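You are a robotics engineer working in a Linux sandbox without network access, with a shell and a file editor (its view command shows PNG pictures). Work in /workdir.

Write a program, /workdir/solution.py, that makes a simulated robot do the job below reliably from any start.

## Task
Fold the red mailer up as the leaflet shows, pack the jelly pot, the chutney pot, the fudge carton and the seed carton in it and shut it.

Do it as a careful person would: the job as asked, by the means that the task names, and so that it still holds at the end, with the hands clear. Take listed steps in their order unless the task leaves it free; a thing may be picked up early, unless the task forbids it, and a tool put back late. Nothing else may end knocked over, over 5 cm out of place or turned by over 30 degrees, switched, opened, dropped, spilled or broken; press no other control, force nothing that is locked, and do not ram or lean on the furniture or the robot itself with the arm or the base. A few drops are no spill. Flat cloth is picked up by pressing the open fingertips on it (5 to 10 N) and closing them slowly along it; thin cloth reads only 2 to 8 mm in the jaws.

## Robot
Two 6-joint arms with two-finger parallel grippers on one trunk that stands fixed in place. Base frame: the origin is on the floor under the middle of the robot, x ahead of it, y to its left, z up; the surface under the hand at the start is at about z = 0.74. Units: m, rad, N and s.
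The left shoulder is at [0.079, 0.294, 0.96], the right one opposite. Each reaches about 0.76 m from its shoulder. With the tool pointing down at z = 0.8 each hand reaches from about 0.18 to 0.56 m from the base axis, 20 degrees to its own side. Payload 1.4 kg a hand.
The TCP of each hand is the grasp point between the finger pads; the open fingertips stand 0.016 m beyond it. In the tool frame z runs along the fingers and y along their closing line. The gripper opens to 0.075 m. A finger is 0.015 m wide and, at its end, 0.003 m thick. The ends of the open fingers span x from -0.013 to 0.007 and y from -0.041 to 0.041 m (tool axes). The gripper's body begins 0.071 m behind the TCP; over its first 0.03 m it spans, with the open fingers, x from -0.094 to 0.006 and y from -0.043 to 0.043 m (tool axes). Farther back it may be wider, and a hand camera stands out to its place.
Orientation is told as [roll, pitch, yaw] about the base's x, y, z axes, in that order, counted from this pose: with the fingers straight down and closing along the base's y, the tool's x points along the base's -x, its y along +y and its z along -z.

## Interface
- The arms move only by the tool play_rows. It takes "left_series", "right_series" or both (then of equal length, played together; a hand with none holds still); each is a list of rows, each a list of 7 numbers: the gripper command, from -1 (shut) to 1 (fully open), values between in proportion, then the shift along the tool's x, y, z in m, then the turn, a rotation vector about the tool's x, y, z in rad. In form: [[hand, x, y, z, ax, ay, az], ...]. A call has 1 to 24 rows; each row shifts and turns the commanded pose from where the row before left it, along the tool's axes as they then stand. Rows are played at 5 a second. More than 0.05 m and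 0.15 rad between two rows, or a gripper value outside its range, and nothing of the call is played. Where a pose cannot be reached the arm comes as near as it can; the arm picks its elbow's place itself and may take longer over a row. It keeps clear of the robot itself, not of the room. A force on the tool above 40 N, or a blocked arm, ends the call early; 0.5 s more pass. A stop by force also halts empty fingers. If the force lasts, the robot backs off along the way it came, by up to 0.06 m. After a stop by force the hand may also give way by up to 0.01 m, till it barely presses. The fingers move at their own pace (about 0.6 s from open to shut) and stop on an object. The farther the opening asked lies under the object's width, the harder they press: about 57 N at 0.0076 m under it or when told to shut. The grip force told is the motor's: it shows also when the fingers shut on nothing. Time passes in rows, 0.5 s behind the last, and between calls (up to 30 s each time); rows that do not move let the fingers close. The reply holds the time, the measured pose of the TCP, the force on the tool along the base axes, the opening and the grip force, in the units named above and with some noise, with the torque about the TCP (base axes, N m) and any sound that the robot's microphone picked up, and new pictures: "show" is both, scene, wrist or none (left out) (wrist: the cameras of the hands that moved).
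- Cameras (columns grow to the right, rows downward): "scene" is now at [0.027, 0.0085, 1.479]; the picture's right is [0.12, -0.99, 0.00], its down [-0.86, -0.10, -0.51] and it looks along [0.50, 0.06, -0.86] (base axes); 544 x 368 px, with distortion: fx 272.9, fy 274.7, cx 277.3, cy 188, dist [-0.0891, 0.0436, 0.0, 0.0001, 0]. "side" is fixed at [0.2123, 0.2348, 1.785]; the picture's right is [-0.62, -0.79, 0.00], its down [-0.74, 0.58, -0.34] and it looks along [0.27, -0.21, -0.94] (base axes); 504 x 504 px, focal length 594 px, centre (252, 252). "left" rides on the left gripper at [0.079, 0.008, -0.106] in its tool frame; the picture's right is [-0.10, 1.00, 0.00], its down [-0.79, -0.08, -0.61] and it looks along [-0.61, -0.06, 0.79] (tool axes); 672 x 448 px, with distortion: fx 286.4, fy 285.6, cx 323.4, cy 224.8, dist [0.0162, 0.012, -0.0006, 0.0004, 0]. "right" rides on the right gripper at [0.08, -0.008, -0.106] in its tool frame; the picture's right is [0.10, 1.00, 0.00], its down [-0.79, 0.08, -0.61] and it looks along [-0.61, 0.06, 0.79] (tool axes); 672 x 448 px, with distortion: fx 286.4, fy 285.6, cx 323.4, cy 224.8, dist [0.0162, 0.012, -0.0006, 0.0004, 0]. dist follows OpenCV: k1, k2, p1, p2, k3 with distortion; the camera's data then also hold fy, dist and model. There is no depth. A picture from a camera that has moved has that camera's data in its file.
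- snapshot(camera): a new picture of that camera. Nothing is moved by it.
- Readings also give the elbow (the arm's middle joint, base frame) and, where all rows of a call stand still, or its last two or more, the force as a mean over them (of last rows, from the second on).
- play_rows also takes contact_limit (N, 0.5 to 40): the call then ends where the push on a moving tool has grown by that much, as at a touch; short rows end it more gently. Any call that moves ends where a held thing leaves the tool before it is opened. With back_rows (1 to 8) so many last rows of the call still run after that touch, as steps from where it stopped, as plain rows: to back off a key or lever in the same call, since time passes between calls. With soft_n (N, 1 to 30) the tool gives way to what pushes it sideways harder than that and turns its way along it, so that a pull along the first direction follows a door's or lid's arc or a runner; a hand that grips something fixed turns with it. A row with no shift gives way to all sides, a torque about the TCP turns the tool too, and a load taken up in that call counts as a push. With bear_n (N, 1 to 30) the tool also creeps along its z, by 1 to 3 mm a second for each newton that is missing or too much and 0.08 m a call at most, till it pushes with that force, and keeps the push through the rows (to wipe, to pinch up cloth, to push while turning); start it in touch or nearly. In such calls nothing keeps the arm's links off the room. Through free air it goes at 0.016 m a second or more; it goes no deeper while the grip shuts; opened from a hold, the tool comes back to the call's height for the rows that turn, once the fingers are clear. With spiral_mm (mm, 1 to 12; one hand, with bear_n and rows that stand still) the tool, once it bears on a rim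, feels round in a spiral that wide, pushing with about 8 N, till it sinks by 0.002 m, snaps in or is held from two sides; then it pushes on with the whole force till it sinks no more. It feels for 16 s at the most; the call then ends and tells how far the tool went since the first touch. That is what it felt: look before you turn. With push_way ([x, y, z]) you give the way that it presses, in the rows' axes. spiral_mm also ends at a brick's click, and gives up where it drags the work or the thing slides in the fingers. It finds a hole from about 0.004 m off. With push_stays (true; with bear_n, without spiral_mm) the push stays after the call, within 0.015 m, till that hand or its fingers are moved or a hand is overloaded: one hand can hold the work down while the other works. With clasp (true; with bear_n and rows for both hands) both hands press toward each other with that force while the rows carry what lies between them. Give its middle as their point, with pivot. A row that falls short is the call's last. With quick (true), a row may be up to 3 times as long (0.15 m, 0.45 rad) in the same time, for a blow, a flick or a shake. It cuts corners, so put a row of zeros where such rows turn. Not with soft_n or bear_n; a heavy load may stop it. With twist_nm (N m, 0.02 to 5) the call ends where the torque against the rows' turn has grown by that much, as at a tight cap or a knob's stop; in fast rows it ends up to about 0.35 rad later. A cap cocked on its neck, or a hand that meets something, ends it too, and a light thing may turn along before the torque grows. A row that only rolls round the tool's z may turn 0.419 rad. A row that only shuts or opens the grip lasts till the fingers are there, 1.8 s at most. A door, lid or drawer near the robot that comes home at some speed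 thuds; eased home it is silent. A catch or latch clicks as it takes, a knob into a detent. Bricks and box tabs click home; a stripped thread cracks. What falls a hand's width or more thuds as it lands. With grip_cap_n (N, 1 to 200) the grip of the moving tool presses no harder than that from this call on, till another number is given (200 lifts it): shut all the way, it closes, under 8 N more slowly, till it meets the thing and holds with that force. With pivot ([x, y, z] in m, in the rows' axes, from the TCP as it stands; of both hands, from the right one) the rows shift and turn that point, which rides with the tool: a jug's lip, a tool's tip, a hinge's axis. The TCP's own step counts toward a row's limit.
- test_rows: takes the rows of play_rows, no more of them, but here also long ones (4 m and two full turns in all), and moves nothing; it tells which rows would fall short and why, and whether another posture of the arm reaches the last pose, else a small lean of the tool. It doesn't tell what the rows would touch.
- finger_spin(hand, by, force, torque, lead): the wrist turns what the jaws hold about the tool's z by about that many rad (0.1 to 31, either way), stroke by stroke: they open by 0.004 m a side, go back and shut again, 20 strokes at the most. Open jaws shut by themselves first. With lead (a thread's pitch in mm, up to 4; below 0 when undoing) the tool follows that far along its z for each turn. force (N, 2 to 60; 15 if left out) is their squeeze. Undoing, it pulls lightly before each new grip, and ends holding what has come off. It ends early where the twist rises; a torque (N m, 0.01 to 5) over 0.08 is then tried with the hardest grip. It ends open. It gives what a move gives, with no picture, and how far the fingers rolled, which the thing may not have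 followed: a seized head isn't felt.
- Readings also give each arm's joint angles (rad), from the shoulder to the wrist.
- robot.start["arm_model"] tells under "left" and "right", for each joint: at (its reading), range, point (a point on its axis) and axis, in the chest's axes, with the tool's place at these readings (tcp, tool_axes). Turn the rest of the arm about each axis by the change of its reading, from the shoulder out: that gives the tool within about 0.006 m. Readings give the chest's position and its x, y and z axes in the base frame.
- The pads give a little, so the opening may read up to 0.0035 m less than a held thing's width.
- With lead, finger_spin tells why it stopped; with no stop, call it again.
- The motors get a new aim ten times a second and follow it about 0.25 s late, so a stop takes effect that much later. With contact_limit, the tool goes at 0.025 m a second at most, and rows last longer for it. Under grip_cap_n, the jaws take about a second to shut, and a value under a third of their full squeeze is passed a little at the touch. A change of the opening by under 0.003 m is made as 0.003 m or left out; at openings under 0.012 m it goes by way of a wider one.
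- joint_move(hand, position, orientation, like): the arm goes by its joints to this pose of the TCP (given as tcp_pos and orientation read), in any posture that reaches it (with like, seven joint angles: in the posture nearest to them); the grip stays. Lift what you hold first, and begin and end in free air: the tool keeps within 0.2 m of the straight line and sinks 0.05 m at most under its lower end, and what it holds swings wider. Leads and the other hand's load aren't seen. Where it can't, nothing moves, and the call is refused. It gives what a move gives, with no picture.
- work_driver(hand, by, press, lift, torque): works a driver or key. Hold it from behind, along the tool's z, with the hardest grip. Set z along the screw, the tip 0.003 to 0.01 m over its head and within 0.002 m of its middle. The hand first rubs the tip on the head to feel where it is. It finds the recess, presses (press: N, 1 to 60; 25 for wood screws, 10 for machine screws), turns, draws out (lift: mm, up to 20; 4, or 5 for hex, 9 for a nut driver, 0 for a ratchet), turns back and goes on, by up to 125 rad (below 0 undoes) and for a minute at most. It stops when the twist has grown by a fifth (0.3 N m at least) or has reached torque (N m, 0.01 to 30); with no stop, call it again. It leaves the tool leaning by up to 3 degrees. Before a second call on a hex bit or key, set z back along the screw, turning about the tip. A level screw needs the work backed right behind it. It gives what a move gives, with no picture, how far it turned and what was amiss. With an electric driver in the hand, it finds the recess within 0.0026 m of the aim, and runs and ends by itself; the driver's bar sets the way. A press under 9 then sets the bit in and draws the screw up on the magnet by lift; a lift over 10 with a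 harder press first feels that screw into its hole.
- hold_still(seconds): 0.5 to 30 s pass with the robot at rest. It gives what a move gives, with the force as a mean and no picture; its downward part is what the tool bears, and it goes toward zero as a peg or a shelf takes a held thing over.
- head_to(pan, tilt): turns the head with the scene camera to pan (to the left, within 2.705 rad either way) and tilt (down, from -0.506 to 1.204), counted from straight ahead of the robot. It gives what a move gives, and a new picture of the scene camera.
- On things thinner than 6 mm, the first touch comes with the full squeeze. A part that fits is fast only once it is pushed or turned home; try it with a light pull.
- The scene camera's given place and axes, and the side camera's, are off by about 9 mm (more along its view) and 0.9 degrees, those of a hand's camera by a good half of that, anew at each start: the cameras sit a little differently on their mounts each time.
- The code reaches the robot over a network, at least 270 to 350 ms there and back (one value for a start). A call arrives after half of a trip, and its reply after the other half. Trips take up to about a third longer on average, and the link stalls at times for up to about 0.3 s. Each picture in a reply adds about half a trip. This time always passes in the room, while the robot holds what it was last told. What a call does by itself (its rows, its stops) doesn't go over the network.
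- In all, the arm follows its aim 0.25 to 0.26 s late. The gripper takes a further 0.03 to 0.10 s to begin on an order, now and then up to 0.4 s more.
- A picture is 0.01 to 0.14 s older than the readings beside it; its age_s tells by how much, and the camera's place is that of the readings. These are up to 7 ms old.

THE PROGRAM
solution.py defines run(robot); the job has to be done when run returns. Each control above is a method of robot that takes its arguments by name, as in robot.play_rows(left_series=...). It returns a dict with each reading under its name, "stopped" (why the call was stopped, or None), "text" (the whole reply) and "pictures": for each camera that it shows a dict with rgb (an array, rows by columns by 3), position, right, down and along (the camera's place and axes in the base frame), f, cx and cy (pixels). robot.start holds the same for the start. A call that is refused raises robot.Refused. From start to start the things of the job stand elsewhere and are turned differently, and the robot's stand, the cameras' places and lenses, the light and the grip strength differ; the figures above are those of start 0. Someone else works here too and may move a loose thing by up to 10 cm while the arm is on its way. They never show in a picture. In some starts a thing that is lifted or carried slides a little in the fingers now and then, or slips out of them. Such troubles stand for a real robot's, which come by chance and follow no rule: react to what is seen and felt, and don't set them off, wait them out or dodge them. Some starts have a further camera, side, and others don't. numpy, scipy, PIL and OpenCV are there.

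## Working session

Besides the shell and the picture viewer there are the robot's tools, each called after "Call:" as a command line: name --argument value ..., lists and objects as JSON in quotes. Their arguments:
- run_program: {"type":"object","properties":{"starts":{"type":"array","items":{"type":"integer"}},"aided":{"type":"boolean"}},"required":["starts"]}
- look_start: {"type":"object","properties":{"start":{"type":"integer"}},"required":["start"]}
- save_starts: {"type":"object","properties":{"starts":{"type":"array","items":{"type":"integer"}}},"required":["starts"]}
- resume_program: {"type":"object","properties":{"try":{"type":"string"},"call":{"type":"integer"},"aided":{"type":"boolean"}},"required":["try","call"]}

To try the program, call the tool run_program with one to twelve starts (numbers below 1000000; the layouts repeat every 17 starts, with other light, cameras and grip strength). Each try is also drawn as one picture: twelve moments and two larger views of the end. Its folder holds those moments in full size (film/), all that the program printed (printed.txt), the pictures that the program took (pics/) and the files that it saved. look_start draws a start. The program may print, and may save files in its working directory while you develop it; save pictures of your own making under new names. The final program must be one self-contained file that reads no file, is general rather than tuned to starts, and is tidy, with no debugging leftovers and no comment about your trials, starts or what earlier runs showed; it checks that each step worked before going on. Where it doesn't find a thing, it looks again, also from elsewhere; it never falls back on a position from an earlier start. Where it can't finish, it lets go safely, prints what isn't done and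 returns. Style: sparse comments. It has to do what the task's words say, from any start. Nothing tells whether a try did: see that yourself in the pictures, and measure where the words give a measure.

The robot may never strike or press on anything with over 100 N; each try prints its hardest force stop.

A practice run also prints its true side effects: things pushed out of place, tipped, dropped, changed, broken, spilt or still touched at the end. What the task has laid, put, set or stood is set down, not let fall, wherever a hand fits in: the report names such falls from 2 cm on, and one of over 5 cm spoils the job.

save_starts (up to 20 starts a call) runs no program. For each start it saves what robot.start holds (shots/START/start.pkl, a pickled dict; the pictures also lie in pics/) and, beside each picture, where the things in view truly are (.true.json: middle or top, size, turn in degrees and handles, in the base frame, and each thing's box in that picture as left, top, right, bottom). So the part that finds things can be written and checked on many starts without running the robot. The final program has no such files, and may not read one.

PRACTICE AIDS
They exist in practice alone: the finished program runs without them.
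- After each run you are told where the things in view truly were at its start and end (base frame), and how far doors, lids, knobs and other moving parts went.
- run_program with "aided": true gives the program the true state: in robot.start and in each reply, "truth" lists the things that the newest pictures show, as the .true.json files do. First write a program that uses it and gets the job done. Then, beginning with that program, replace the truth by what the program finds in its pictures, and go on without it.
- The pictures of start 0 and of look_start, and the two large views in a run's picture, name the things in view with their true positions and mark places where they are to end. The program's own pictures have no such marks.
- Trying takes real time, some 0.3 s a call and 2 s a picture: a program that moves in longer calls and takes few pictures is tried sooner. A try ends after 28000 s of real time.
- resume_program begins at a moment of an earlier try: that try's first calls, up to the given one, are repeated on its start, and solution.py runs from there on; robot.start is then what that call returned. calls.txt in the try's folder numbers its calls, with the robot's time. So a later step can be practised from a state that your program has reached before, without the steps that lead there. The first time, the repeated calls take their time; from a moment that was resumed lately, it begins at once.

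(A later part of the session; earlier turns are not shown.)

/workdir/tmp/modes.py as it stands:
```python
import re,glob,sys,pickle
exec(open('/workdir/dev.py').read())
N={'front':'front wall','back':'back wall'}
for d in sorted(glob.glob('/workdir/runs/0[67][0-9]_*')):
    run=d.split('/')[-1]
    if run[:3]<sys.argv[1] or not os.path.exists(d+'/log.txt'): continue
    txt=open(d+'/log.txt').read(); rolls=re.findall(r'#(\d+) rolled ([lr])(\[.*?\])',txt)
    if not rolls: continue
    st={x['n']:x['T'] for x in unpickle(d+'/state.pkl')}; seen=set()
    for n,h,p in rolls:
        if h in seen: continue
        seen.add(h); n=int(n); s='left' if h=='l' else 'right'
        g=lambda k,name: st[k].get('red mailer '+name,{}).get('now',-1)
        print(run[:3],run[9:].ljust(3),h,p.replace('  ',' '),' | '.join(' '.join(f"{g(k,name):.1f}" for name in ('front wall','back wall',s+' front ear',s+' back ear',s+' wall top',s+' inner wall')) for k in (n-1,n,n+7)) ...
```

Call:
run_program --starts '[218,210,216,224,225,226,227,228,229,230]' --aided true

```text
start 218: the program ran to its end; ended at 1416 s after 761 calls; force stops 0; side effects: none; picture: runs/072_start218/film.png
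truly, at the start (base frame, m): red mailer middle [0.342, 0.012, 0.741], turned -85.0 degrees; jelly pot middle [0.488, 0.517, 0.756], turned -53.0 degrees; red mailer inside top [0.346, 0.012, 0.743], turned -85.0 degrees; chutney pot middle [0.26, 0.367, 0.756], turned 62.0 degrees; fudge carton middle [0.232, -0.222, 0.75], turned 9.0 degrees; seed carton middle [0.521, -0.237, 0.749], turned 57.0 degrees; red mailer right outer wall middle [0.353, -0.12, 0.741], turned to -0.0 degrees (shut 90.0, open 0.0); red mailer left inner wall middle [0.325, 0.208, 0.741], turned to 0.0 degrees (shut 90.0, open 0.0); red mailer right front ear middle [0.266, -0.121, 0.741], turned to -0.0 degrees (shut 90.0, open 0.0); red mailer right wall top middle [0.356, -0.153, 0.741], turned to 0.0 degrees (shut 90.0, open 0.0); red mailer left wall top middle [0.327, 0.176, 0.741], turned to 0.0 degrees (shut 90.0, open 0.0); red mailer right inner wall middle [0.359, -0.184, 0.741], turned to 0.0 degrees (shut 90.0, open 0.0); red mailer left outer wall middle [0.33, 0.144, 0.741], turned to -0.0 degrees (shut 90.0, open 0.0); red mailer front wall middle [0.254, 0.004, 0.741], turned to 0.0 degrees (shut 90.0, open 0.0); red mailer right back ear middle [0.439, -0.106, 0.741], turned to 0.0 degrees (shut 90.0, open 0.0); red mailer left back ear middle [0.417, 0.145, 0.741], turned to 0.0 degrees (shut 90.0, open 0.0)
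truly, at the end (base frame, m): red mailer middle [0.399, -0.003, 0.741], turned -86.0 degrees; jelly pot middle [0.429, 0.046, 0.759], turned -76.0 degrees; red mailer inside top [0.403, -0.002, 0.743], turned -86.0 degrees; chutney pot middle [0.381, 0.05, 0.759], turned 52.0 degrees; fudge carton middle [0.404, -0.053, 0.753], turned 2.0 degrees; seed carton middle [0.401, -0.005, 0.752], turned 4.0 degrees; dolly peg middle [0.281, -0.916, 0.748], turned -92.0 degrees
truly, parts that move: red mailer right outer wall turns from 90 (shut) to 0 (open) degrees: -0 at the start, -0 to 90.4 on the way, 89.5 at the end; red mailer left inner wall turns from 90 (shut) to 0 (open) degrees: 0 at the start, 0 to 109 on the way, 95 at the end; red mailer right front ear turns from 90 (shut) to 0 (open) degrees: -0 at the start, -27.9 to 168.4 on the way, 89.5 at the end; red mailer right wall top turns from 90 (shut) to 0 (open) degrees: 0 at the start, 0 to 99.1 on the way, 84.1 at the end; red mailer left wall top turns from 90 (shut) to 0 (open) degrees: 0 at the start, 0 to 99.1 on the way, 84.2 at the end; red mailer right inner wall turns from 90 (shut) to 0 (open) degrees: 0 at the start, 0 to 109.2 on the way, 95.1 at the end; red mailer left outer wall turns from 90 (shut) to 0 (open) degrees: -0 at the start, -0 to 90.4 on the way, 89.5 at the end; red mailer front wall turns from 90 (shut) to 0 (open) degrees: 0 at the start, 0 to 146.9 on the way, 89.1 at the end
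cal@1 room@58 drag@125 ends@145 ears@268 sideL@409 sideR@471 pack@526 flaps@635 shut@724 end@761 | again [62] wrong [187, 191] t 1416 real 1649 front=89 back=91 lid=91 tuck=89 fearR=90 bearR=90 outerR=90 topR=84 innerR=95 wingR=97 fearL=90 bearL=90 outerL=90 topL=84 innerL=95 wingL=96

start 210: the program ran to its end; ended at 1538 s after 799 calls; force stops 0; side effects: none; picture: runs/072_start210/film.png
truly, at the start (base frame, m): red mailer middle [0.374, -0.029, 0.741], turned -16.0 degrees; jelly pot middle [0.271, 0.426, 0.756], turned 10.0 degrees; red mailer inside top [0.376, -0.025, 0.743], turned -16.0 degrees; chutney pot middle [0.572, 0.205, 0.756], turned -62.0 degrees; fudge carton middle [0.546, -0.358, 0.75], turned -146.0 degrees; seed carton middle [0.356, -0.229, 0.749], turned 65.0 degrees; red mailer front wall middle [0.35, -0.113, 0.741], turned to 0.0 degrees (shut 90.0, open 0.0); red mailer left lid wing middle [0.314, 0.171, 0.741], turned to 0.0 degrees (shut 90.0, open 0.0); red mailer lid middle [0.423, 0.139, 0.741], turned to -0.0 degrees (shut 90.0, open 0.0); red mailer left front ear middle [0.229, -0.077, 0.741], turned to -0.0 degrees (shut 90.0, open 0.0); red mailer tuck flap middle [0.446, 0.218, 0.741], turned to -0.0 degrees (shut 90.0, open 0.0); red mailer left back ear middle [0.277, 0.089, 0.741], turned to 0.0 degrees (shut 90.0, open 0.0); red mailer back wall middle [0.399, 0.056, 0.741], turned to -0.0 degrees (shut 90.0, open 0.0); red mailer left outer wall middle [0.247, 0.008, 0.741], turned to -0.0 degrees (shut 90.0, open 0.0); red mailer right front ear middle [0.472, -0.147, 0.741], turned to -0.0 degrees (shut 90.0, open 0.0); red mailer left wall top middle [0.216, 0.017, 0.741],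 turned to -0.0 degrees (shut 90.0, open 0.0)
truly, at the end (base frame, m): red mailer middle [0.389, -0.008, 0.741], turned -84.0 degrees; jelly pot middle [0.41, 0.044, 0.759], turned -57.0 degrees; red mailer inside top [0.393, -0.007, 0.743], turned -84.0 degrees; chutney pot middle [0.366, 0.046, 0.759], turned -38.0 degrees; fudge carton middle [0.398, -0.059, 0.753], turned -175.0 degrees; seed carton middle [0.395, -0.005, 0.752], turned 4.0 degrees
truly, parts that move: red mailer front wall turns from 90 (shut) to 0 (open) degrees: 0 at the start, 0 to 145.5 on the way, 89.2 at the end; red mailer left lid wing turns from 90 (shut) to 0 (open) degrees: 0 at the start, 0 to 165.4 on the way, 96.5 at the end; red mailer lid turns from 90 (shut) to 0 (open) degrees: -0 at the start, -39.9 to 91.1 on the way, 91.1 at the end; red mailer left front ear turns from 90 (shut) to 0 (open) degrees: -0 at the start, -25.5 to 167 on the way, 89.5 at the end; red mailer tuck flap turns from 90 (shut) to 0 (open) degrees: -0 at the start, -2.5 to 131.2 on the way, 88.5 at the end; red mailer left back ear turns from 90 (shut) to 0 (open) degrees: 0 at the start, -8 to 150.4 on the way, 89.5 at the end; red mailer back wall turns from 90 (shut) to 0 (open) degrees: -0 at the start, -0 to 139.8 on the way, 91.2 at the end; red mailer left outer wall turns from 90 (shut) to 0 (open) degrees: -0 at the start, -0 to 90.4 on the way, 89.5 at the end
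cal@1 room@58 drag@130 ends@138 ears@261 sideL@407 sideR@475 pack@535 flaps@672 shut@761 end@799 | again [66, 594] wrong [] t 1538 real 1727 front=89 back=91 lid=91 tuck=88 fearR=90 bearR=90 outerR=90 topR=81 innerR=98 wingR=96 fearL=90 bearL=90 outerL=90 topL=92 innerL=88 wingL=96

start 216: the program ran to its end; ended at 1328 s after 732 calls; force stops 0; side effects: none; picture: runs/072_start216/film.png
truly, at the start (base frame, m): red mailer middle [0.317, 0.119, 0.741], turned -105.0 degrees; jelly pot middle [0.342, 0.572, 0.756], turned 47.0 degrees; red mailer inside top [0.321, 0.118, 0.743], turned -105.0 degrees; chutney pot middle [0.319, 0.477, 0.756], turned -28.0 degrees; fudge carton middle [0.293, -0.172, 0.75], turned -124.0 degrees; seed carton middle [0.414, -0.138, 0.749], turned -97.0 degrees; red mailer right outer wall middle [0.282, -0.009, 0.741], turned to -0.0 degrees (shut 90.0, open 0.0); red mailer left front ear middle [0.267, 0.263, 0.741], turned to -0.0 degrees (shut 90.0, open 0.0); red mailer right front ear middle [0.2, 0.02, 0.741], turned to -0.0 degrees (shut 90.0, open 0.0); red mailer right wall top middle [0.273, -0.04, 0.741], turned to 0.0 degrees (shut 90.0, open 0.0); red mailer left wall top middle [0.361, 0.278, 0.741], turned to 0.0 degrees (shut 90.0, open 0.0); red mailer left inner wall middle [0.369, 0.308, 0.741], turned to 0.0 degrees (shut 90.0, open 0.0); red mailer left outer wall middle [0.352, 0.247, 0.741], turned to -0.0 degrees (shut 90.0, open 0.0); red mailer right inner wall middle [0.265, -0.071, 0.741], turned to 0.0 degrees (shut 90.0, open 0.0); red mailer right back ear middle [0.367, -0.026, 0.741], turned to 0.0 degrees (shut 90.0, open 0.0); red mailer front wall middle [0.232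, 0.142, 0.741], turned to 0.0 degrees (shut 90.0, open 0.0)
truly, at the end (base frame, m): red mailer middle [0.413, 0.002, 0.741], turned -87.0 degrees; jelly pot middle [0.442, 0.054, 0.759], turned 11.0 degrees; red mailer inside top [0.417, 0.003, 0.743], turned -87.0 degrees; chutney pot middle [0.397, 0.06, 0.759], turned -75.0 degrees; fudge carton middle [0.411, -0.047, 0.753], turned -176.0 degrees; seed carton middle [0.41, 0.003, 0.752], turned -176.0 degrees; dolly peg middle [0.231, -0.916, 0.748], turned -92.0 degrees
truly, parts that move: red mailer right outer wall turns from 90 (shut) to 0 (open) degrees: -0 at the start, -0 to 90.4 on the way, 89.5 at the end; red mailer left front ear turns from 90 (shut) to 0 (open) degrees: -0 at the start, -27.5 to 165.7 on the way, 89.5 at the end; red mailer right front ear turns from 90 (shut) to 0 (open) degrees: -0 at the start, -27.5 to 169.8 on the way, 89.5 at the end; red mailer right wall top turns from 90 (shut) to 0 (open) degrees: 0 at the start, -0.1 to 99.1 on the way, 90.3 at the end; red mailer left wall top turns from 90 (shut) to 0 (open) degrees: 0 at the start, 0 to 98.7 on the way, 89.5 at the end; red mailer left inner wall turns from 90 (shut) to 0 (open) degrees: 0 at the start, 0 to 108.4 on the way, 89.8 at the end; red mailer left outer wall turns from 90 (shut) to 0 (open) degrees: -0 at the start, -0 to 90.4 on the way, 89.5 at the end; red mailer right inner wall turns from 90 (shut) to 0 (open) degrees: 0 at the start, -0.1 to 108.9 on the way, 89 at the end
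cal@1 room@59 drag@102 ends@121 ears@243 sideL@383 sideR@448 pack@503 flaps@609 shut@697 end@732 | again [] wrong [] t 1328 real 1584 front=89 back=91 lid=91 tuck=88 fearR=90 bearR=90 outerR=90 topR=90 innerR=89 wingR=94 fearL=90 bearL=90 outerL=90 topL=90 innerL=90 wingL=96

start 224: the program ran to its end; ended at 1480 s after 784 calls; force stops 0; side effects: none; picture: runs/072_start224/film.png
truly, at the start (base frame, m): red mailer middle [0.35, -0.067, 0.741], turned 8.0 degrees; jelly pot middle [0.228, 0.238, 0.756], turned -139.0 degrees; red mailer inside top [0.35, -0.063, 0.743], turned 8.0 degrees; chutney pot middle [0.332, 0.264, 0.756], turned 80.0 degrees; fudge carton middle [0.351, -0.333, 0.75], turned -131.0 degrees; seed carton middle [0.438, -0.341, 0.749], turned -140.0 degrees; red mailer lid middle [0.325, 0.106, 0.741], turned to -0.0 degrees (shut 90.0, open 0.0); red mailer back wall middle [0.338, 0.02, 0.741], turned to -0.0 degrees (shut 90.0, open 0.0); red mailer tuck flap middle [0.314, 0.188, 0.741], turned to -0.0 degrees (shut 90.0, open 0.0); red mailer left lid wing middle [0.213, 0.091, 0.741], turned to 0.0 degrees (shut 90.0, open 0.0); red mailer right lid wing middle [0.438, 0.123, 0.741], turned to 0.0 degrees (shut 90.0, open 0.0); red mailer left back ear middle [0.213, 0.001, 0.741], turned to 0.0 degrees (shut 90.0, open 0.0); red mailer right back ear middle [0.463, 0.037, 0.741], turned to 0.0 degrees (shut 90.0, open 0.0); red mailer left front ear middle [0.238, -0.17, 0.741], turned to -0.0 degrees (shut 90.0, open 0.0); red mailer left outer wall middle [0.219, -0.086, 0.741], turned to -0.0 degrees (shut 90.0, open 0.0); red mailer right outer wall middle [0.481, -0.048, 0.741], turned to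 -0.0 degrees (shut 90.0, open 0.0)
truly, at the end (base frame, m): red mailer middle [0.389, -0.007, 0.741], turned -85.0 degrees; jelly pot middle [0.414, 0.045, 0.759], turned -163.0 degrees; red mailer inside top [0.393, -0.006, 0.743], turned -85.0 degrees; chutney pot middle [0.369, 0.04, 0.759], turned 95.0 degrees; seed carton middle [0.394, -0.007, 0.752], turned -176.0 degrees
truly, parts that move: red mailer lid turns from 90 (shut) to 0 (open) degrees: -0 at the start, -35.2 to 91.1 on the way, 91 at the end; red mailer back wall turns from 90 (shut) to 0 (open) degrees: -0 at the start, -0.1 to 139.5 on the way, 91.3 at the end; red mailer tuck flap turns from 90 (shut) to 0 (open) degrees: -0 at the start, -3 to 131.9 on the way, 88.5 at the end; red mailer left lid wing turns from 90 (shut) to 0 (open) degrees: 0 at the start, 0 to 165.5 on the way, 96.7 at the end; red mailer right lid wing turns from 90 (shut) to 0 (open) degrees: 0 at the start, 0 to 167.2 on the way, 96.7 at the end; red mailer left back ear turns from 90 (shut) to 0 (open) degrees: 0 at the start, -7.4 to 151 on the way, 89.5 at the end; red mailer right back ear turns from 90 (shut) to 0 (open) degrees: 0 at the start, -7.4 to 149.5 on the way, 89.5 at the end; red mailer left front ear turns from 90 (shut) to 0 (open) degrees: -0 at the start, -26.3 to 169.9 on the way, 89.5 at the end
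cal@1 room@58 drag@133 ends@151 ears@270 sideL@411 sideR@478 pack@535 flaps@659 shut@747 end@784 | again [525, 571] wrong [] t 1480 real 1747 front=89 back=91 lid=91 tuck=88 fearR=90 bearR=90 outerR=90 topR=82 innerR=98 wingR=97 fearL=90 bearL=90 outerL=90 topL=92 innerL=87 wingL=97

start 225: the program ran to its end; ended at 1477 s after 773 calls; force stops 0; side effects: none; picture: runs/072_start225/film.png
truly, at the start (base frame, m): red mailer middle [0.489, 0.062, 0.741], turned -40.0 degrees; jelly pot middle [0.388, 0.514, 0.756], turned -126.0 degrees; red mailer inside top [0.492, 0.065, 0.743], turned -40.0 degrees; chutney pot middle [0.501, 0.368, 0.756], turned -58.0 degrees; fudge carton middle [0.686, -0.193, 0.75], turned 161.0 degrees; seed carton middle [0.458, -0.266, 0.749], turned 65.0 degrees; red mailer left inner wall middle [0.338, 0.188, 0.741], turned to 0.0 degrees (shut 90.0, open 0.0); red mailer left wall top middle [0.363, 0.168, 0.741], turned to 0.0 degrees (shut 90.0, open 0.0); red mailer left outer wall middle [0.388, 0.147, 0.741], turned to -0.0 degrees (shut 90.0, open 0.0); red mailer left back ear middle [0.448, 0.209, 0.741], turned to 0.0 degrees (shut 90.0, open 0.0); red mailer left front ear middle [0.337, 0.076, 0.741], turned to -0.0 degrees (shut 90.0, open 0.0); red mailer left lid wing middle [0.515, 0.269, 0.741], turned to 0.0 degrees (shut 90.0, open 0.0); red mailer back wall middle [0.546, 0.129, 0.741], turned to -0.0 degrees (shut 90.0, open 0.0); red mailer front wall middle [0.432, -0.006, 0.741], turned to 0.0 degrees (shut 90.0, open 0.0); red mailer lid middle [0.601, 0.195, 0.741], turned to -0.0 degrees (shut 90.0, open 0.0); red mailer tuck flap middle [0.655, 0.258, 0.741], turned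 to -0.0 degrees (shut 90.0, open 0.0)
truly, at the end (base frame, m): red mailer middle [0.413, 0.01, 0.741], turned -87.0 degrees; jelly pot middle [0.443, 0.058, 0.759], turned -156.0 degrees; red mailer inside top [0.417, 0.01, 0.743], turned -87.0 degrees; fudge carton middle [0.422, -0.042, 0.753], turned -177.0 degrees; seed carton middle [0.419, 0.009, 0.752], turned 3.0 degrees
truly, parts that move: red mailer left inner wall turns from 90 (shut) to 0 (open) degrees: 0 at the start, 0 to 108.1 on the way, 96.9 at the end; red mailer left wall top turns from 90 (shut) to 0 (open) degrees: 0 at the start, 0 to 99 on the way, 82.3 at the end; red mailer left outer wall turns from 90 (shut) to 0 (open) degrees: -0 at the start, -0.7 to 90.4 on the way, 89.6 at the end; red mailer left back ear turns from 90 (shut) to 0 (open) degrees: 0 at the start, -7.9 to 150.6 on the way, 89.5 at the end; red mailer left front ear turns from 90 (shut) to 0 (open) degrees: -0 at the start, -27.9 to 166 on the way, 89.5 at the end; red mailer left lid wing turns from 90 (shut) to 0 (open) degrees: 0 at the start, 0 to 164.2 on the way, 96.2 at the end; red mailer back wall turns from 90 (shut) to 0 (open) degrees: -0 at the start, -0 to 139.8 on the way, 91.2 at the end; red mailer front wall turns from 90 (shut) to 0 (open) degrees: 0 at the start, 0 to 146.9 on the way, 89.3 at the end
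cal@1 room@58 drag@120 ends@140 ears@262 sideL@406 sideR@470 pack@532 flaps@646 shut@734 end@773 | again [] wrong [] t 1477 real 1672 front=89 back=91 lid=91 tuck=88 fearR=90 bearR=90 outerR=90 topR=93 innerR=86 wingR=100 fearL=90 bearL=90 outerL=90 topL=82 innerL=97 wingL=96

start 226: the program ran to its end; ended at 1415 s after 753 calls; force stops 0; side effects: none; picture: runs/072_start226/film.png
truly, at the start (base frame, m): red mailer middle [0.462, -0.146, 0.741], turned -68.0 degrees; jelly pot middle [0.492, 0.144, 0.756], turned 25.0 degrees; red mailer inside top [0.466, -0.144, 0.743], turned -68.0 degrees; chutney pot middle [0.449, 0.257, 0.756], turned 133.0 degrees; fudge carton middle [0.631, -0.511, 0.75], turned 178.0 degrees; seed carton middle [0.49, -0.484, 0.749], turned 171.0 degrees; red mailer right front ear middle [0.43, -0.295, 0.741], turned to -0.0 degrees (shut 90.0, open 0.0); red mailer front wall middle [0.381, -0.179, 0.741], turned to 0.0 degrees (shut 90.0, open 0.0); red mailer right outer wall middle [0.512, -0.268, 0.741], turned to -0.0 degrees (shut 90.0, open 0.0); red mailer right wall top middle [0.525, -0.298, 0.741], turned to 0.0 degrees (shut 90.0, open 0.0); red mailer right inner wall middle [0.537, -0.328, 0.741], turned to 0.0 degrees (shut 90.0, open 0.0); red mailer right back ear middle [0.59, -0.23, 0.741], turned to 0.0 degrees (shut 90.0, open 0.0); red mailer left front ear middle [0.335, -0.061, 0.741], turned to -0.0 degrees (shut 90.0, open 0.0); red mailer back wall middle [0.544, -0.112, 0.741], turned to -0.0 degrees (shut 90.0, open 0.0); red mailer left outer wall middle [0.413, -0.023, 0.741], turned to -0.0 degrees (shut 90.0, open 0.0); red mailer left wall top middle [0.4, 0.007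, 0.741], turned to 0.0 degrees (shut 90.0, open 0.0)
truly, at the end (base frame, m): red mailer middle [0.395, -0.012, 0.741], turned -87.0 degrees; jelly pot middle [0.419, 0.041, 0.759], turned 58.0 degrees; red mailer inside top [0.399, -0.011, 0.743], turned -87.0 degrees; chutney pot middle [0.375, 0.038, 0.759], turned 145.0 degrees; fudge carton middle [0.402, -0.062, 0.753], turned -180.0 degrees
truly, parts that move: red mailer right front ear turns from 90 (shut) to 0 (open) degrees: -0 at the start, -19.7 to 168.5 on the way, 89.5 at the end; red mailer front wall turns from 90 (shut) to 0 (open) degrees: 0 at the start, 0 to 143.3 on the way, 89.3 at the end; red mailer right outer wall turns from 90 (shut) to 0 (open) degrees: -0 at the start, -0 to 90.4 on the way, 89.5 at the end; red mailer right wall top turns from 90 (shut) to 0 (open) degrees: 0 at the start, -0.1 to 99.1 on the way, 86.4 at the end; red mailer right inner wall turns from 90 (shut) to 0 (open) degrees: 0 at the start, -0.1 to 103.3 on the way, 92.9 at the end; red mailer right back ear turns from 90 (shut) to 0 (open) degrees: 0 at the start, -7.6 to 152 on the way, 89.5 at the end; red mailer left front ear turns from 90 (shut) to 0 (open) degrees: -0 at the start, -19.7 to 170.2 on the way, 89.5 at the end; red mailer back wall turns from 90 (shut) to 0 (open) degrees: -0 at the start, -0 to 139.6 on the way, 91.2 at the end
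cal@1 room@58 drag@111 ends@127 ears@248 sideL@390 sideR@462 pack@521 flaps@628 shut@715 end@753 | again [82] wrong [] t 1415 real 1692 front=89 back=91 lid=91 tuck=88 fearR=90 bearR=90 outerR=90 topR=86 innerR=93 wingR=97 fearL=90 bearL=90 outerL=90 topL=85 innerL=95 wingL=97

start 227: the program ran to its end; ended at 1412 s after 743 calls; force stops 0; side effects: none; picture: runs/072_start227/film.png
truly, at the start (base frame, m): red mailer middle [0.374, -0.029, 0.741], turned -16.0 degrees; jelly pot middle [0.271, 0.426, 0.756], turned 10.0 degrees; red mailer inside top [0.376, -0.025, 0.743], turned -16.0 degrees; chutney pot middle [0.572, 0.205, 0.756], turned -62.0 degrees; fudge carton middle [0.546, -0.358, 0.75], turned -146.0 degrees; seed carton middle [0.356, -0.229, 0.749], turned 65.0 degrees; red mailer left front ear middle [0.229, -0.077, 0.741], turned to -0.0 degrees (shut 90.0, open 0.0); red mailer front wall middle [0.35, -0.113, 0.741], turned to 0.0 degrees (shut 90.0, open 0.0); red mailer left outer wall middle [0.247, 0.008, 0.741], turned to -0.0 degrees (shut 90.0, open 0.0); red mailer left wall top middle [0.216, 0.017, 0.741], turned to -0.0 degrees (shut 90.0, open 0.0); red mailer left inner wall middle [0.185, 0.026, 0.741], turned to -0.0 degrees (shut 90.0, open 0.0); red mailer left back ear middle [0.277, 0.089, 0.741], turned to 0.0 degrees (shut 90.0, open 0.0); red mailer back wall middle [0.399, 0.056, 0.741], turned to -0.0 degrees (shut 90.0, open 0.0); red mailer right front ear middle [0.472, -0.147, 0.741], turned to -0.0 degrees (shut 90.0, open 0.0); red mailer right outer wall middle [0.502, -0.065, 0.741], turned to -0.0 degrees (shut 90.0, open 0.0); red mailer left lid wing middle [0.314, 0.171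, 0.741], turned to 0.0 degrees (shut 90.0, open 0.0)
truly, at the end (base frame, m): red mailer middle [0.422, 0.003, 0.741], turned -87.0 degrees; jelly pot middle [0.452, 0.051, 0.759], turned -63.0 degrees; red mailer inside top [0.426, 0.003, 0.743], turned -87.0 degrees; chutney pot middle [0.402, 0.058, 0.759], turned -48.0 degrees; fudge carton middle [0.431, -0.048, 0.753], turned -177.0 degrees; seed carton middle [0.425, 0.002, 0.752], turned 1.0 degrees
truly, parts that move: red mailer left front ear turns from 90 (shut) to 0 (open) degrees: -0 at the start, -26.8 to 170.1 on the way, 89.5 at the end; red mailer front wall turns from 90 (shut) to 0 (open) degrees: 0 at the start, 0 to 145.9 on the way, 89.4 at the end; red mailer left outer wall turns from 90 (shut) to 0 (open) degrees: -0 at the start, -0 to 90.4 on the way, 89.5 at the end; red mailer left wall top turns from 90 (shut) to 0 (open) degrees: -0 at the start, -0.1 to 98.9 on the way, 91.6 at the end; red mailer left inner wall turns from 90 (shut) to 0 (open) degrees: -0 at the start, -0 to 109.7 on the way, 87.7 at the end; red mailer left back ear turns from 90 (shut) to 0 (open) degrees: 0 at the start, -9.8 to 151 on the way, 89.5 at the end; red mailer back wall turns from 90 (shut) to 0 (open) degrees: -0 at the start, -0 to 140.7 on the way, 90.8 at the end; red mailer right front ear turns from 90 (shut) to 0 (open) degrees: -0 at the start, -26.8 to 167.8 on the way, 89.5 at the end
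cal@1 room@58 drag@116 ends@124 ears@245 sideL@387 sideR@451 pack@511 flaps@618 shut@706 end@743 | again [] wrong [] t 1412 real 1611 front=89 back=91 lid=92 tuck=88 fearR=90 bearR=90 outerR=90 topR=87 innerR=92 wingR=98 fearL=90 bearL=90 outerL=90 topL=92 innerL=88 wingL=96

start 228: the program ran to its end; ended at 1489 s after 805 calls; force stops 0; side effects: none; picture: runs/072_start228/film.png
truly, at the start (base frame, m): red mailer middle [0.453, 0.082, 0.741], turned -34.0 degrees; jelly pot middle [0.418, 0.341, 0.756], turned 16.0 degrees; red mailer inside top [0.455, 0.086, 0.743], turned -34.0 degrees; chutney pot middle [0.311, 0.334, 0.756], turned 78.0 degrees; fudge carton middle [0.571, -0.339, 0.75], turned 98.0 degrees; seed carton middle [0.513, -0.135, 0.749], turned -3.0 degrees; red mailer left wall top middle [0.317, 0.175, 0.741], turned to 0.0 degrees (shut 90.0, open 0.0); red mailer left inner wall middle [0.291, 0.193, 0.741], turned to 0.0 degrees (shut 90.0, open 0.0); red mailer left outer wall middle [0.344, 0.157, 0.741], turned to -0.0 degrees (shut 90.0, open 0.0); red mailer left back ear middle [0.398, 0.225, 0.741], turned to 0.0 degrees (shut 90.0, open 0.0); red mailer left front ear middle [0.3, 0.082, 0.741], turned to -0.0 degrees (shut 90.0, open 0.0); red mailer left lid wing middle [0.458, 0.291, 0.741], turned to 0.0 degrees (shut 90.0, open 0.0); red mailer back wall middle [0.503, 0.155, 0.741], turned to -0.0 degrees (shut 90.0, open 0.0); red mailer front wall middle [0.404, 0.01, 0.741], turned to 0.0 degrees (shut 90.0, open 0.0); red mailer lid middle [0.551, 0.226, 0.741], turned to -0.0 degrees (shut 90.0, open 0.0); red mailer tuck flap middle [0.598, 0.295, 0.741], turned to -0.0 degrees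 (shut 90.0, open 0.0)
truly, at the end (base frame, m): red mailer middle [0.403, -0.006, 0.741], turned -88.0 degrees; jelly pot middle [0.432, 0.044, 0.759], turned 12.0 degrees; red mailer inside top [0.407, -0.006, 0.743], turned -88.0 degrees; chutney pot middle [0.379, 0.043, 0.759], turned 60.0 degrees; fudge carton middle [0.406, -0.06, 0.753], turned -178.0 degrees; seed carton middle [0.409, -0.007, 0.752], turned 1.0 degrees
truly, parts that move: red mailer left wall top turns from 90 (shut) to 0 (open) degrees: 0 at the start, 0 to 91.6 on the way, 88.2 at the end; red mailer left inner wall turns from 90 (shut) to 0 (open) degrees: 0 at the start, 0 to 108.3 on the way, 91.1 at the end; red mailer left outer wall turns from 90 (shut) to 0 (open) degrees: -0 at the start, -0 to 90.4 on the way, 89.5 at the end; red mailer left back ear turns from 90 (shut) to 0 (open) degrees: 0 at the start, -7.7 to 150.6 on the way, 89.5 at the end; red mailer left front ear turns from 90 (shut) to 0 (open) degrees: -0 at the start, -27.9 to 167.4 on the way, 89.5 at the end; red mailer left lid wing turns from 90 (shut) to 0 (open) degrees: 0 at the start, 0 to 165.1 on the way, 96.4 at the end; red mailer back wall turns from 90 (shut) to 0 (open) degrees: -0 at the start, -0 to 139.7 on the way, 91.3 at the end; red mailer front wall turns from 90 (shut) to 0 (open) degrees: 0 at the start, 0 to 146.9 on the way, 89.2 at the end
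cal@1 room@58 drag@144 ends@158 ears@279 sideL@422 sideR@490 pack@550 flaps@678 shut@767 end@805 | again [607] wrong [480, 489, 496, 501, 507, 517, 585, 625, 682, 689, 708, 717, 723] t 1488 real 1699 front=89 back=91 lid=91 tuck=88 fearR=90 bearR=90 outerR=90 topR=82 innerR=97 wingR=96 fearL=90 bearL=90 outerL=90 topL=88 innerL=91 wingL=96

start 229: the program ran to its end; ended at 1480 s after 780 calls; force stops 0; side effects: none; picture: runs/072_start229/film.png
truly, at the start (base frame, m): red mailer middle [0.421, 0.074, 0.741], turned -48.0 degrees; jelly pot middle [0.365, 0.292, 0.756], turned -144.0 degrees; red mailer inside top [0.424, 0.077, 0.743], turned -48.0 degrees; chutney pot middle [0.322, 0.499, 0.756], turned 95.0 degrees; fudge carton middle [0.319, -0.263, 0.75], turned -34.0 degrees; seed carton middle [0.497, -0.318, 0.749], turned -112.0 degrees; red mailer left outer wall middle [0.333, 0.173, 0.741], turned to -0.0 degrees (shut 90.0, open 0.0); red mailer left wall top middle [0.312, 0.197, 0.741], turned to 0.0 degrees (shut 90.0, open 0.0); red mailer left back ear middle [0.402, 0.226, 0.741], turned to 0.0 degrees (shut 90.0, open 0.0); red mailer left inner wall middle [0.29, 0.221, 0.741], turned to 0.0 degrees (shut 90.0, open 0.0); red mailer front wall middle [0.356, 0.016, 0.741], turned to 0.0 degrees (shut 90.0, open 0.0); red mailer left front ear middle [0.273, 0.111, 0.741], turned to -0.0 degrees (shut 90.0, open 0.0); red mailer right front ear middle [0.44, -0.078, 0.741], turned to -0.0 degrees (shut 90.0, open 0.0); red mailer left lid wing middle [0.477, 0.276, 0.741], turned to 0.0 degrees (shut 90.0, open 0.0); red mailer back wall middle [0.487, 0.133, 0.741], turned to -0.0 degrees (shut 90.0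, open 0.0); red mailer right outer wall middle [0.51, -0.025, 0.741], turned to -0.0 degrees (shut 90.0, open 0.0)
truly, at the end (base frame, m): red mailer middle [0.431, 0.001, 0.741], turned -86.0 degrees; jelly pot middle [0.458, 0.051, 0.759], turned -143.0 degrees; red mailer inside top [0.435, 0.001, 0.743], turned -86.0 degrees; chutney pot middle [0.414, 0.054, 0.759], turned 58.0 degrees; fudge carton middle [0.441, -0.049, 0.753], turned 3.0 degrees
truly, parts that move: red mailer left outer wall turns from 90 (shut) to 0 (open) degrees: -0 at the start, -0 to 90.4 on the way, 89.5 at the end; red mailer left wall top turns from 90 (shut) to 0 (open) degrees: 0 at the start, 0 to 98.4 on the way, 85.1 at the end; red mailer left back ear turns from 90 (shut) to 0 (open) degrees: 0 at the start, -4.9 to 151.3 on the way, 89.5 at the end; red mailer left inner wall turns from 90 (shut) to 0 (open) degrees: 0 at the start, 0 to 108.2 on the way, 94.1 at the end; red mailer front wall turns from 90 (shut) to 0 (open) degrees: 0 at the start, 0 to 144.5 on the way, 89.4 at the end; red mailer left front ear turns from 90 (shut) to 0 (open) degrees: -0 at the start, -22.8 to 168.5 on the way, 89.5 at the end; red mailer right front ear turns from 90 (shut) to 0 (open) degrees: -0 at the start, -22.8 to 164.8 on the way, 89.5 at the end; red mailer left lid wing turns from 90 (shut) to 0 (open) degrees: 0 at the start, 0 to 163.1 on the way, 96.1 at the end
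cal@1 room@58 drag@127 ends@136 ears@255 sideL@396 sideR@462 pack@523 flaps@655 shut@743 end@780 | again [99, 601] wrong [] t 1480 real 1730 front=89 back=91 lid=91 tuck=88 fearR=90 bearR=90 outerR=90 topR=82 innerR=97 wingR=99 fearL=90 bearL=90 outerL=90 topL=85 innerL=94 wingL=96

start 230: the program ran to its end; ended at 1372 s after 746 calls; force stops 0; side effects: none; picture: runs/072_start230/film.png
truly, at the start (base frame, m): red mailer middle [0.377, -0.114, 0.741], turned -80.0 degrees; jelly pot middle [0.328, 0.328, 0.756], turned -15.0 degrees; red mailer inside top [0.381, -0.114, 0.743], turned -80.0 degrees; chutney pot middle [0.538, 0.393, 0.756], turned 62.0 degrees; fudge carton middle [0.326, -0.467, 0.75], turned 87.0 degrees; seed carton middle [0.398, -0.538, 0.749], turned -38.0 degrees; red mailer right front ear middle [0.314, -0.253, 0.741], turned to -0.0 degrees (shut 90.0, open 0.0); red mailer left front ear middle [0.27, -0.005, 0.741], turned to -0.0 degrees (shut 90.0, open 0.0); red mailer right wall top middle [0.406, -0.277, 0.741], turned to 0.0 degrees (shut 90.0, open 0.0); red mailer right inner wall middle [0.412, -0.308, 0.741], turned to 0.0 degrees (shut 90.0, open 0.0); red mailer right outer wall middle [0.4, -0.245, 0.741], turned to -0.0 degrees (shut 90.0, open 0.0); red mailer left outer wall middle [0.354, 0.016, 0.741], turned to -0.0 degrees (shut 90.0, open 0.0); red mailer left wall top middle [0.349, 0.048, 0.741], turned to 0.0 degrees (shut 90.0, open 0.0); red mailer left inner wall middle [0.343, 0.079, 0.741], turned to 0.0 degrees (shut 90.0, open 0.0); red mailer front wall middle [0.291, -0.13, 0.741], turned to 0.0 degrees (shut 90.0, open 0.0); red mailer right back ear middle [0.485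, -0.223, 0.741], turned to 0.0 degrees (shut 90.0, open 0.0)
truly, at the end (base frame, m): red mailer middle [0.392, -0.004, 0.741], turned -91.0 degrees; jelly pot middle [0.421, 0.044, 0.759], turned -22.0 degrees; red mailer inside top [0.396, -0.004, 0.743], turned -91.0 degrees; chutney pot middle [0.377, 0.05, 0.759], turned 53.0 degrees; fudge carton middle [0.39, -0.057, 0.753], turned 179.0 degrees; seed carton middle [0.392, -0.006, 0.752], turned 0.0 degrees
truly, parts that move: red mailer right front ear turns from 90 (shut) to 0 (open) degrees: -0 at the start, -27.9 to 166.5 on the way, 89.5 at the end; red mailer left front ear turns from 90 (shut) to 0 (open) degrees: -0 at the start, -27.9 to 166.3 on the way, 89.5 at the end; red mailer right wall top turns from 90 (shut) to 0 (open) degrees: 0 at the start, 0 to 99.1 on the way, 82.4 at the end; red mailer right inner wall turns from 90 (shut) to 0 (open) degrees: 0 at the start, 0 to 108.8 on the way, 96.8 at the end; red mailer right outer wall turns from 90 (shut) to 0 (open) degrees: -0 at the start, -0 to 90.4 on the way, 89.6 at the end; red mailer left outer wall turns from 90 (shut) to 0 (open) degrees: -0 at the start, -0 to 90.4 on the way, 89.6 at the end; red mailer left wall top turns from 90 (shut) to 0 (open) degrees: 0 at the start, 0 to 88.3 on the way, 80 at the end; red mailer left inner wall turns from 90 (shut) to 0 (open) degrees: 0 at the start, 0 to 109 on the way, 99.2 at the end
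cal@1 room@58 drag@100 ends@115 ears@236 sideL@380 sideR@446 pack@505 flaps@619 shut@708 end@746 | again [] wrong [416] t 1371 real 1651 front=89 back=91 lid=91 tuck=88 fearR=90 bearR=90 outerR=90 topR=82 innerR=97 wingR=96 fearL=90 bearL=90 outerL=90 topL=80 innerL=99 wingL=95
```

```bash
cd /workdir; cp -r src src_v3h; python3 tmp/modes.py 072 | cut -c1-150; for d in runs/072_*; do echo "== $d"; grep -E "seated|press [lr]\[-?9[0-9]|let go" $d/log.txt | cut -c1-170 | tr -s ' '; done
```

```text
072 210 l [-92  1 34] 87.0 89.0 98.9 89.0 6.8 6.0 | 87.0 89.0 93.8 89.7 98.8 37.1 | 87.0 89.0 89.5 89.5 73.6 98.5
072 210 r [88 -3 30] 88.1 89.9 99.8 89.5 6.4 5.6 | 88.1 89.9 95.3 90.3 99.1 37.9 | 88.1 89.9 89.6 89.6 72.6 107.6
072 216 l [-89  1 35] 87.9 85.7 97.9 89.7 6.3 5.5 | 87.9 85.7 94.9 89.9 98.6 32.7 | 87.9 85.7 89.6 89.5 72.4 107.7
072 216 r [87 -2 35] 89.5 87.8 100.4 89.1 6.7 5.9 | 89.5 87.8 96.7 90.0 99.1 31.3 | 89.5 87.8 89.6 89.6 73.2 107.0
072 218 l [-86 -4 32] 87.9 89.5 98.7 89.2 6.3 5.5 | 87.9 89.5 94.6 89.9 99.1 35.3 | 87.9 89.5 89.6 89.6 72.9 107.4
072 218 r [85 -1 34] 88.2 90.6 99.1 89.3 6.4 5.6 | 88.2 90.6 95.0 89.9 99.0 32.8 | 88.2 90.6 89.5 89.5 72.7 100.3
072 224 l [-90 -1 31] 87.3 88.7 100.3 88.9 6.8 5.9 | 87.3 88.7 94.1 89.7 98.8 39.9 | 87.3 88.7 89.5 89.5 74.2 97.6
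072 224 r [85 -3 33] 88.1 89.2 96.4 89.2 6.5 5.7 | 88.1 89.2 94.7 89.6 98.8 33.7 | 88.1 89.2 89.5 89.5 73.9 98.1
072 225 l [-90  1 34] 88.0 90.0 98.3 89.1 6.8 6.0 | 88.0 90.0 95.3 90.0 99.0 35.4 | 89.2 90.0 89.5 89.5 72.0 101.5
072 225 r [87 -2 31] 88.3 88.5 97.6 89.3 6.3 5.5 | 88.7 88.5 94.6 89.9 99.1 35.6 | 88.8 88.5 89.5 89.5 70.6 104.2
072 226 l [-90 -4 29] 85.8 88.4 100.8 89.0 6.7 5.9 | 87.0 88.4 89.4 89.4 97.9 43.6 | 87.0 88.4 89.5 89.6 71.5 108.7
072 226 r [87 -2 33] 87.9 88.4 99.6 89.7 6.3 5.5 | 88.5 88.4 94.6 90.0 99.1 32.7 | 88.5 88.4 89.8 89.8 78.6 101.8
072 227 l [-88 -5 32] 87.4 87.5 100.5 89.1 6.6 5.8 | 88.1 87.5 94.1 90.3 98.9 35.5 | 88.2 87.5 89.5 89.5 73.2 99.3
072 227 r [88 -1 33] 88.5 88.3 98.8 90.6 6.5 5.7 | 88.5 88.3 95.4 90.5 99.2 33.8 | 88.5 88.3 89.6 89.6 70.4 109.7
072 228 l [-97 14 43] 88.0 89.1 98.9 89.2 6.5 5.7 | 88.0 89.1 89.2 89.3 67.1 78.6 | 87.9 89.1 89.5 89.5 75.5 91.3
072 228 r [86 -3 32] 88.2 89.7 98.1 89.2 6.5 5.7 | 88.2 89.7 94.9 90.3 99.0 36.6 | 88.2 89.7 89.5 89.5 71.7 102.1
072 229 l [-88 -1 30] 86.4 88.6 99.4 89.2 6.5 5.6 | 86.4 88.6 91.8 89.8 98.4 41.1 | 86.4 88.6 89.5 89.5 73.1 99.6
072 229 r [86 -2 34] 88.1 89.2 96.9 89.1 6.6 5.8 | 88.1 89.2 94.9 89.9 99.0 32.2 | 88.1 89.2 89.5 89.5 70.2 105.2
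072 230 l [-92 -10 30] 87.6 89.8 89.4 89.4 81.6 60.7 | 87.6 89.8 89.4 89.4 87.1 66.3 | 87.6 89.8 89.7 89.7 73.3 106.9
072 230 r [87 -1 32] 88.1 89.5 97.7 89.2 6.5 5.7 | 88.1 89.5 94.9 89.9 99.1 34.1 | 88.1 89.5 89.7 89.7 72.9 107.3
== runs/072_start210
#461 let go l[-100 -37 71] F[-0.4 -0.6 1. ] g32 | M[ 0 -2 2] y-0 t0 | 
#469 press l[-96 -13 59] F[ -0.2 -0.8 -17.5] g0 | M[ 0 -1 2] y-0 t0 | topL=95 innerL=86
#470 seated l[-97 -13 59] F[ -0.2 -0.9 -17.1] g0 | M[-1 -1 2] y-0 t0 | 
#523 let go r[104 -36 72] F[-0. -0.3 0.3] g32 | M[ 1 -2 2] y0 t0 | 
#530 seated r[ 97 -14 57] F[ 0.3 -0.5 -18. ] g0 | M[-3 -2 2] y0 t0 | 
== runs/072_start216
#434 let go l[-106 -28 78] F[-0.2 -2.5 3.7] g32 | M[ 0 -4 2] y-1 t0 | 
#442 press l[-94 -12 60] F[ -0.4 -0.2 -19.3] g0 | M[ 1 -3 1] y0 t0 | topL=91 innerL=89
#443 seated l[-94 -11 60] F[ -0.4 -0. -19.9] g0 | M[ 1 -3 1] y0 t0 | 
#490 let go r[100 -33 83] F[-0.2 0.9 -2.4] g32 | M[ 2 -3 1] y-0 t0 | 
#498 seated r[ 95 -13 61] F[ -0. 0.3 -21.7] g0 | M[ 3 -2 1] y-0 t0 | 
== runs/072_start218
#459 let go l[-99 -40 70] F[-0.1 -1.2 2.2] g32 | M[ 0 -2 2] y0 t0 | 
#465 press l[-94 -13 59] F[ -0.2 -0.6 -18.3] g0 | M[0 0 1] y0 t0 | topL=84 innerL=95
#466 seated l[-94 -14 58] F[ -0.2 -0.7 -17.9] g0 | M[0 0 1] y0 t0 | 
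#514 let go r[103 -39 72] F[ 0.1 -0.3 1.5] g32 | M[ 0 -3 2] y0 t0 | 
#521 seated r[ 95 -12 60] F[ 0.3 -0.2 -19.5] g0 | M[ 0 -1 2] y0 t0 | 
== runs/072_start224
#464 let go l[-103 -31 74] F[-0.1 -0.1 0.1] g32 | M[-1 0 2] y-0 t0 | 
#472 press l[-94 -13 59] F[ -0.5 -0.6 -17.7] g0 | M[-1 1 2] y-0 t0 | topL=95 innerL=86
#473 seated l[-94 -13 59] F[ -0.5 -0.6 -17.9] g0 | M[-1 1 2] y-0 t0 | 
#525 let go r[105 -38 69] F[ 0.2 -1.2 2.6] g32 | M[ 0 -1 2] y0 t0 | front=89
== runs/072_start225
#458 let go l[-103 -43 76] F[-0. -0.2 0.7] g32 | M[ 0 -3 2] y0 t0 | 
#464 press l[-98 -13 60] F[ -0.1 -0.4 -18.4] g0 | M[ 1 -1 2] y-1 t0 | 
#465 seated l[-98 -13 60] F[ -0.1 -0.3 -18.6] g0 | M[ 1 -1 2] y-1 t0 | 
#518 let go r[105 -38 72] F[ 0.6 -1.1 3.2] g32 | M[ 1 -3 2] y0 t0 | 
#527 seated r[ 93 -11 59] F[ 0.2 0.1 -21.2] g0 | M[-1 -3 2] y1 t0 | 
== runs/072_start226
#450 let go l[-104 -37 77] F[-0.3 -1.1 2.7] g32 | M[-2 -3 1] y0 t0 | 
#456 press l[-97 -10 60] F[ -0.1 -0.4 -19. ] g0 | M[-1 -2 2] y-0 t0 | topL=84 innerL=95
#457 seated l[-97 -10 60] F[ -0.1 -0.3 -19.1] g0 | M[-1 -2 1] y-0 t0 | 
#509 let go r[104 -34 71] F[ 0.3 -0.7 1.6] g32 | M[ 2 -2 1] y-0 t0 | 
#516 seated r[ 96 -13 60] F[ 0.2 0.1 -20.3] g0 | M[ 0 -2 1] y0 t0 | 
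== runs/072_start227
#438 let go l[-102 -36 74] F[-0.3 -0. 0.3] g32 | M[ 1 -2 2] y0 t0 | 
#445 press l[-96 -13 60] F[ 0. -0.2 -20.1] g0 | M[ 0 -1 2] y-0 t0 | topL=94 innerL=86
#446 seated l[-96 -13 60] F[ -0. -0.3 -19.6] g0 | M[ 0 -1 2] y-0 t0 | 
#499 let go r[105 -35 74] F[-0.2 0. -0.3] g32 | M[ 3 -2 2] y-0 t0 | 
#506 seated r[ 96 -12 58] F[ 0.1 0.1 -20.9] g0 | M[ 1 -2 2] y0 t0 | 
== runs/072_start228
#476 let go l[-103 -55 73] F[-0. -0.2 0.8] g32 | M[-1 -4 2] y-1 t0 | 
#484 press l[-95 -11 60] F[ 0. -0.1 -20.8] g0 | M[-1 -3 2] y-1 t0 | topL=90 innerL=90 wingL=29
#485 seated l[-95 -11 60] F[ 0. -0.1 -21.1] g0 | M[-1 -3 2] y-1 t0 | 
#538 let go r[100 -39 73] F[ 0.5 -0.5 1.5] g32 | M[ 0 -4 2] y0 t0 | 
#545 seated r[ 98 -13 59] F[ 0.2 -0.5 -18. ] g0 | M[ 1 -3 2] y1 t0 | 
== runs/072_start229
#448 let go l[-101 -35 77] F[ 0.2 0.5 -1. ] g32 | M[ 0 -3 2] y-0 t0 | 
#456 press l[-94 -11 59] F[ -0.3 0. -20.5] g0 | M[ 1 -2 2] y-1 t0 | topL=85 innerL=94
#457 seated l[-94 -12 59] F[ -0.3 0. -20.5] g0 | M[ 1 -2 2] y-1 t0 | 
#509 let go r[104 -35 73] F[-0. -0.2 0.5] g32 | M[ 1 -2 2] y-0 t0 | 
#518 seated r[ 96 -12 59] F[ 0.2 -0.3 -19.3] g0 | M[-1 -2 2] y0 t0 | 
== runs/072_start230
#432 let go l[-110 -34 72] F[ 0.9 1.8 -2.8] g32 | M[-2 -2 2] y1 t0 | 
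#440 press l[-98 -12 63] F[ 0.2 0.1 -20.5] g0 | M[0 0 2] y0 t0 | 
#441 seated l[-98 -11 64] F[ 0.2 0.2 -21. ] g0 | M[0 0 1] y0 t0 | 
#493 let go r[104 -32 70] F[ 0.1 -0.6 1. ] g32 | M[ 3 -1 2] y-0 t0 | 
#500 seated r[ 96 -11 60] F[ 0.1 -0.2 -19.7] g0 | M[-2 -1 1] y0 t0 | 
```

```bash
cd /workdir && for s in 218 210 224 226 228 229; do echo "== $s"; grep -B2 -A1 "^Trying" runs/072_start$s/log.txt | grep -v "^--" | cut -c1-170 | tr -s ' '; done; grep WRONG runs/072_start228/log.txt runs/072_start230/log.txt | cut -c14-170
```

```text
== 218
blank 0.7716981132075472
chutney pot miss 0.902587 [-0.019 0.02 0. ] 0 18.348529914830724 -30
Trying again: the chutney pot is no longer where it was
 at <lambda>:1311 park:1296 carry:1254 take:1206
== 210
fudge carton miss 0.08555579 [-0.002 -0.001 0. ] 4 32 20
fudge carton miss 1.0554705 [-0.02 0.02 0. ] 56 36 20
Trying again: the fudge carton is no longer where it was
 at <lambda>:1311 park:1296 carry:1254 take:1206
 look#593 d[1 1] y0.2 sh0.78 0s innerL=87+7 
 >>#594 ['stopped in row 5 (left hand): the held thing left the tool; the commanded pose is now the measured one']
Trying again: stopped in row 5 (left hand): the held thing left the tool
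 at <lambda>:1916 pack:1905 carry:1256 set_down:1234 travel:1012 move:803 play:785
== 224
 look#525 d[0 1] y-0.2 sh0.61 1s innerL=87+7 topR=81-74 innerR=98-110 topL=94-8 
#525 let go r[105 -38 69] F[ 0.2 -1.2 2.6] g32 | M[ 0 -1 2] y0 t0 | front=89
Trying again: the right hand finds no free way
 at roll:1867 seat:1835 press:1429 approach:1071 travel:1010
 look#570 d[-0 -1] y-0.6 sh0.72 0s innerL=87+7 topL=92-6 
 >>#571 ['stopped in row 7 (left hand): the held thing left the tool; the commanded pose is now the measured one']
Trying again: stopped in row 7 (left hand): the held thing left the tool
 at <lambda>:1916 pack:1905 carry:1256 set_down:1234 travel:1012 move:803 play:785
== 226
blank 0.7735849056603774
jelly pot miss 0.96238834 [0.009 0.02 0. ] 0 -19.34937702485675 20
Trying again: the jelly pot is no longer where it was
 at <lambda>:1311 park:1296 carry:1254 take:1206
== 228
#606 gripped l[-493 -110 9] F[ 0.7 -0.5 3.1] g43 | M[-1 -4 1] y-0 t0 | 
 >>#607 ['stopped in row 3 (left hand): the held thing left the tool; the commanded pose is now the measured one']
Trying again: stopped in row 3 (left hand): the held thing left the tool
 at <lambda>:1916 pack:1905 carry:1254 take:1221 move:803 play:785
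== 229
blank 0.7830188679245284
fudge carton miss 0.99965227 [-0.02 0.013 0. ] 21 326 10
Trying again: the fudge carton is no longer where it was
 at <lambda>:1311 park:1296 carry:1254 take:1206
#600 gripped r[454 -7 5] F[-0. -0.2 -0.1] g37 | M[ 0 -4 1] y-0 t0 | 
 >>#601 ['stopped in row 3 (right hand): the held thing left the tool; the commanded pose is now the measured one']
Trying again: stopped in row 3 (right hand): the held thing left the tool
 at <lambda>:1916 pack:1905 carry:1254 take:1221 move:803 play:785
t228/log.txt:  look#480 d[1 3] y1.0 sh0.57 0s topL=80+6 fearL=90+10 wingL=29-29 WRONG
t228/log.txt:  look#489 d[1 3] y0.3 sh0.49 7s fearL=90+10 wingL=29-29 outerL=90+7 WRONG
t228/log.txt:  look#496 d[1 1] y-0.7 sh0.73 0s wingL=29-29 WRONG
t228/log.txt:  look#501 d[-1 2] y-0.5 sh0.67 0s wingL=29-28 WRONG
t228/log.txt:  look#507 d[-1 1] y-0.7 sh0.69 0s wingL=29-28 WRONG
t228/log.txt:  look#517 d[-0 1] y0.0 sh0.57 0s wingL=29-28 WRONG
t228/log.txt:  look#585 d[1 4] y0.0 sh0.83 0s wingL=29-28 WRONG
t228/log.txt:  look#625 d[1 4] y-0.1 sh0.81 0s wingL=28-27 WRONG
t228/log.txt:  look#682 d[-0 2] y0.3 sh0.76 0s wingL=28-27 WRONG
t228/log.txt:  look#689 d[-1 2] y0.2 sh0.69 0s wingL=28-27 WRONG
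t228/log.txt:  look#708 d[-2 2] y0.6 sh0.64 0s wingL=28-27 WRONG
t228/log.txt:  look#717 d[-0 4] y1.2 sh0.69 0s wingL=28-27 WRONG
t228/log.txt:  look#723 d[1 3] y0.5 sh0.73 0s wingL=28-27 WRONG
t230/log.txt:  look#416 d[-1 -1] y-0.8 sh0.51 1s outerL=83-28 WRONG
```

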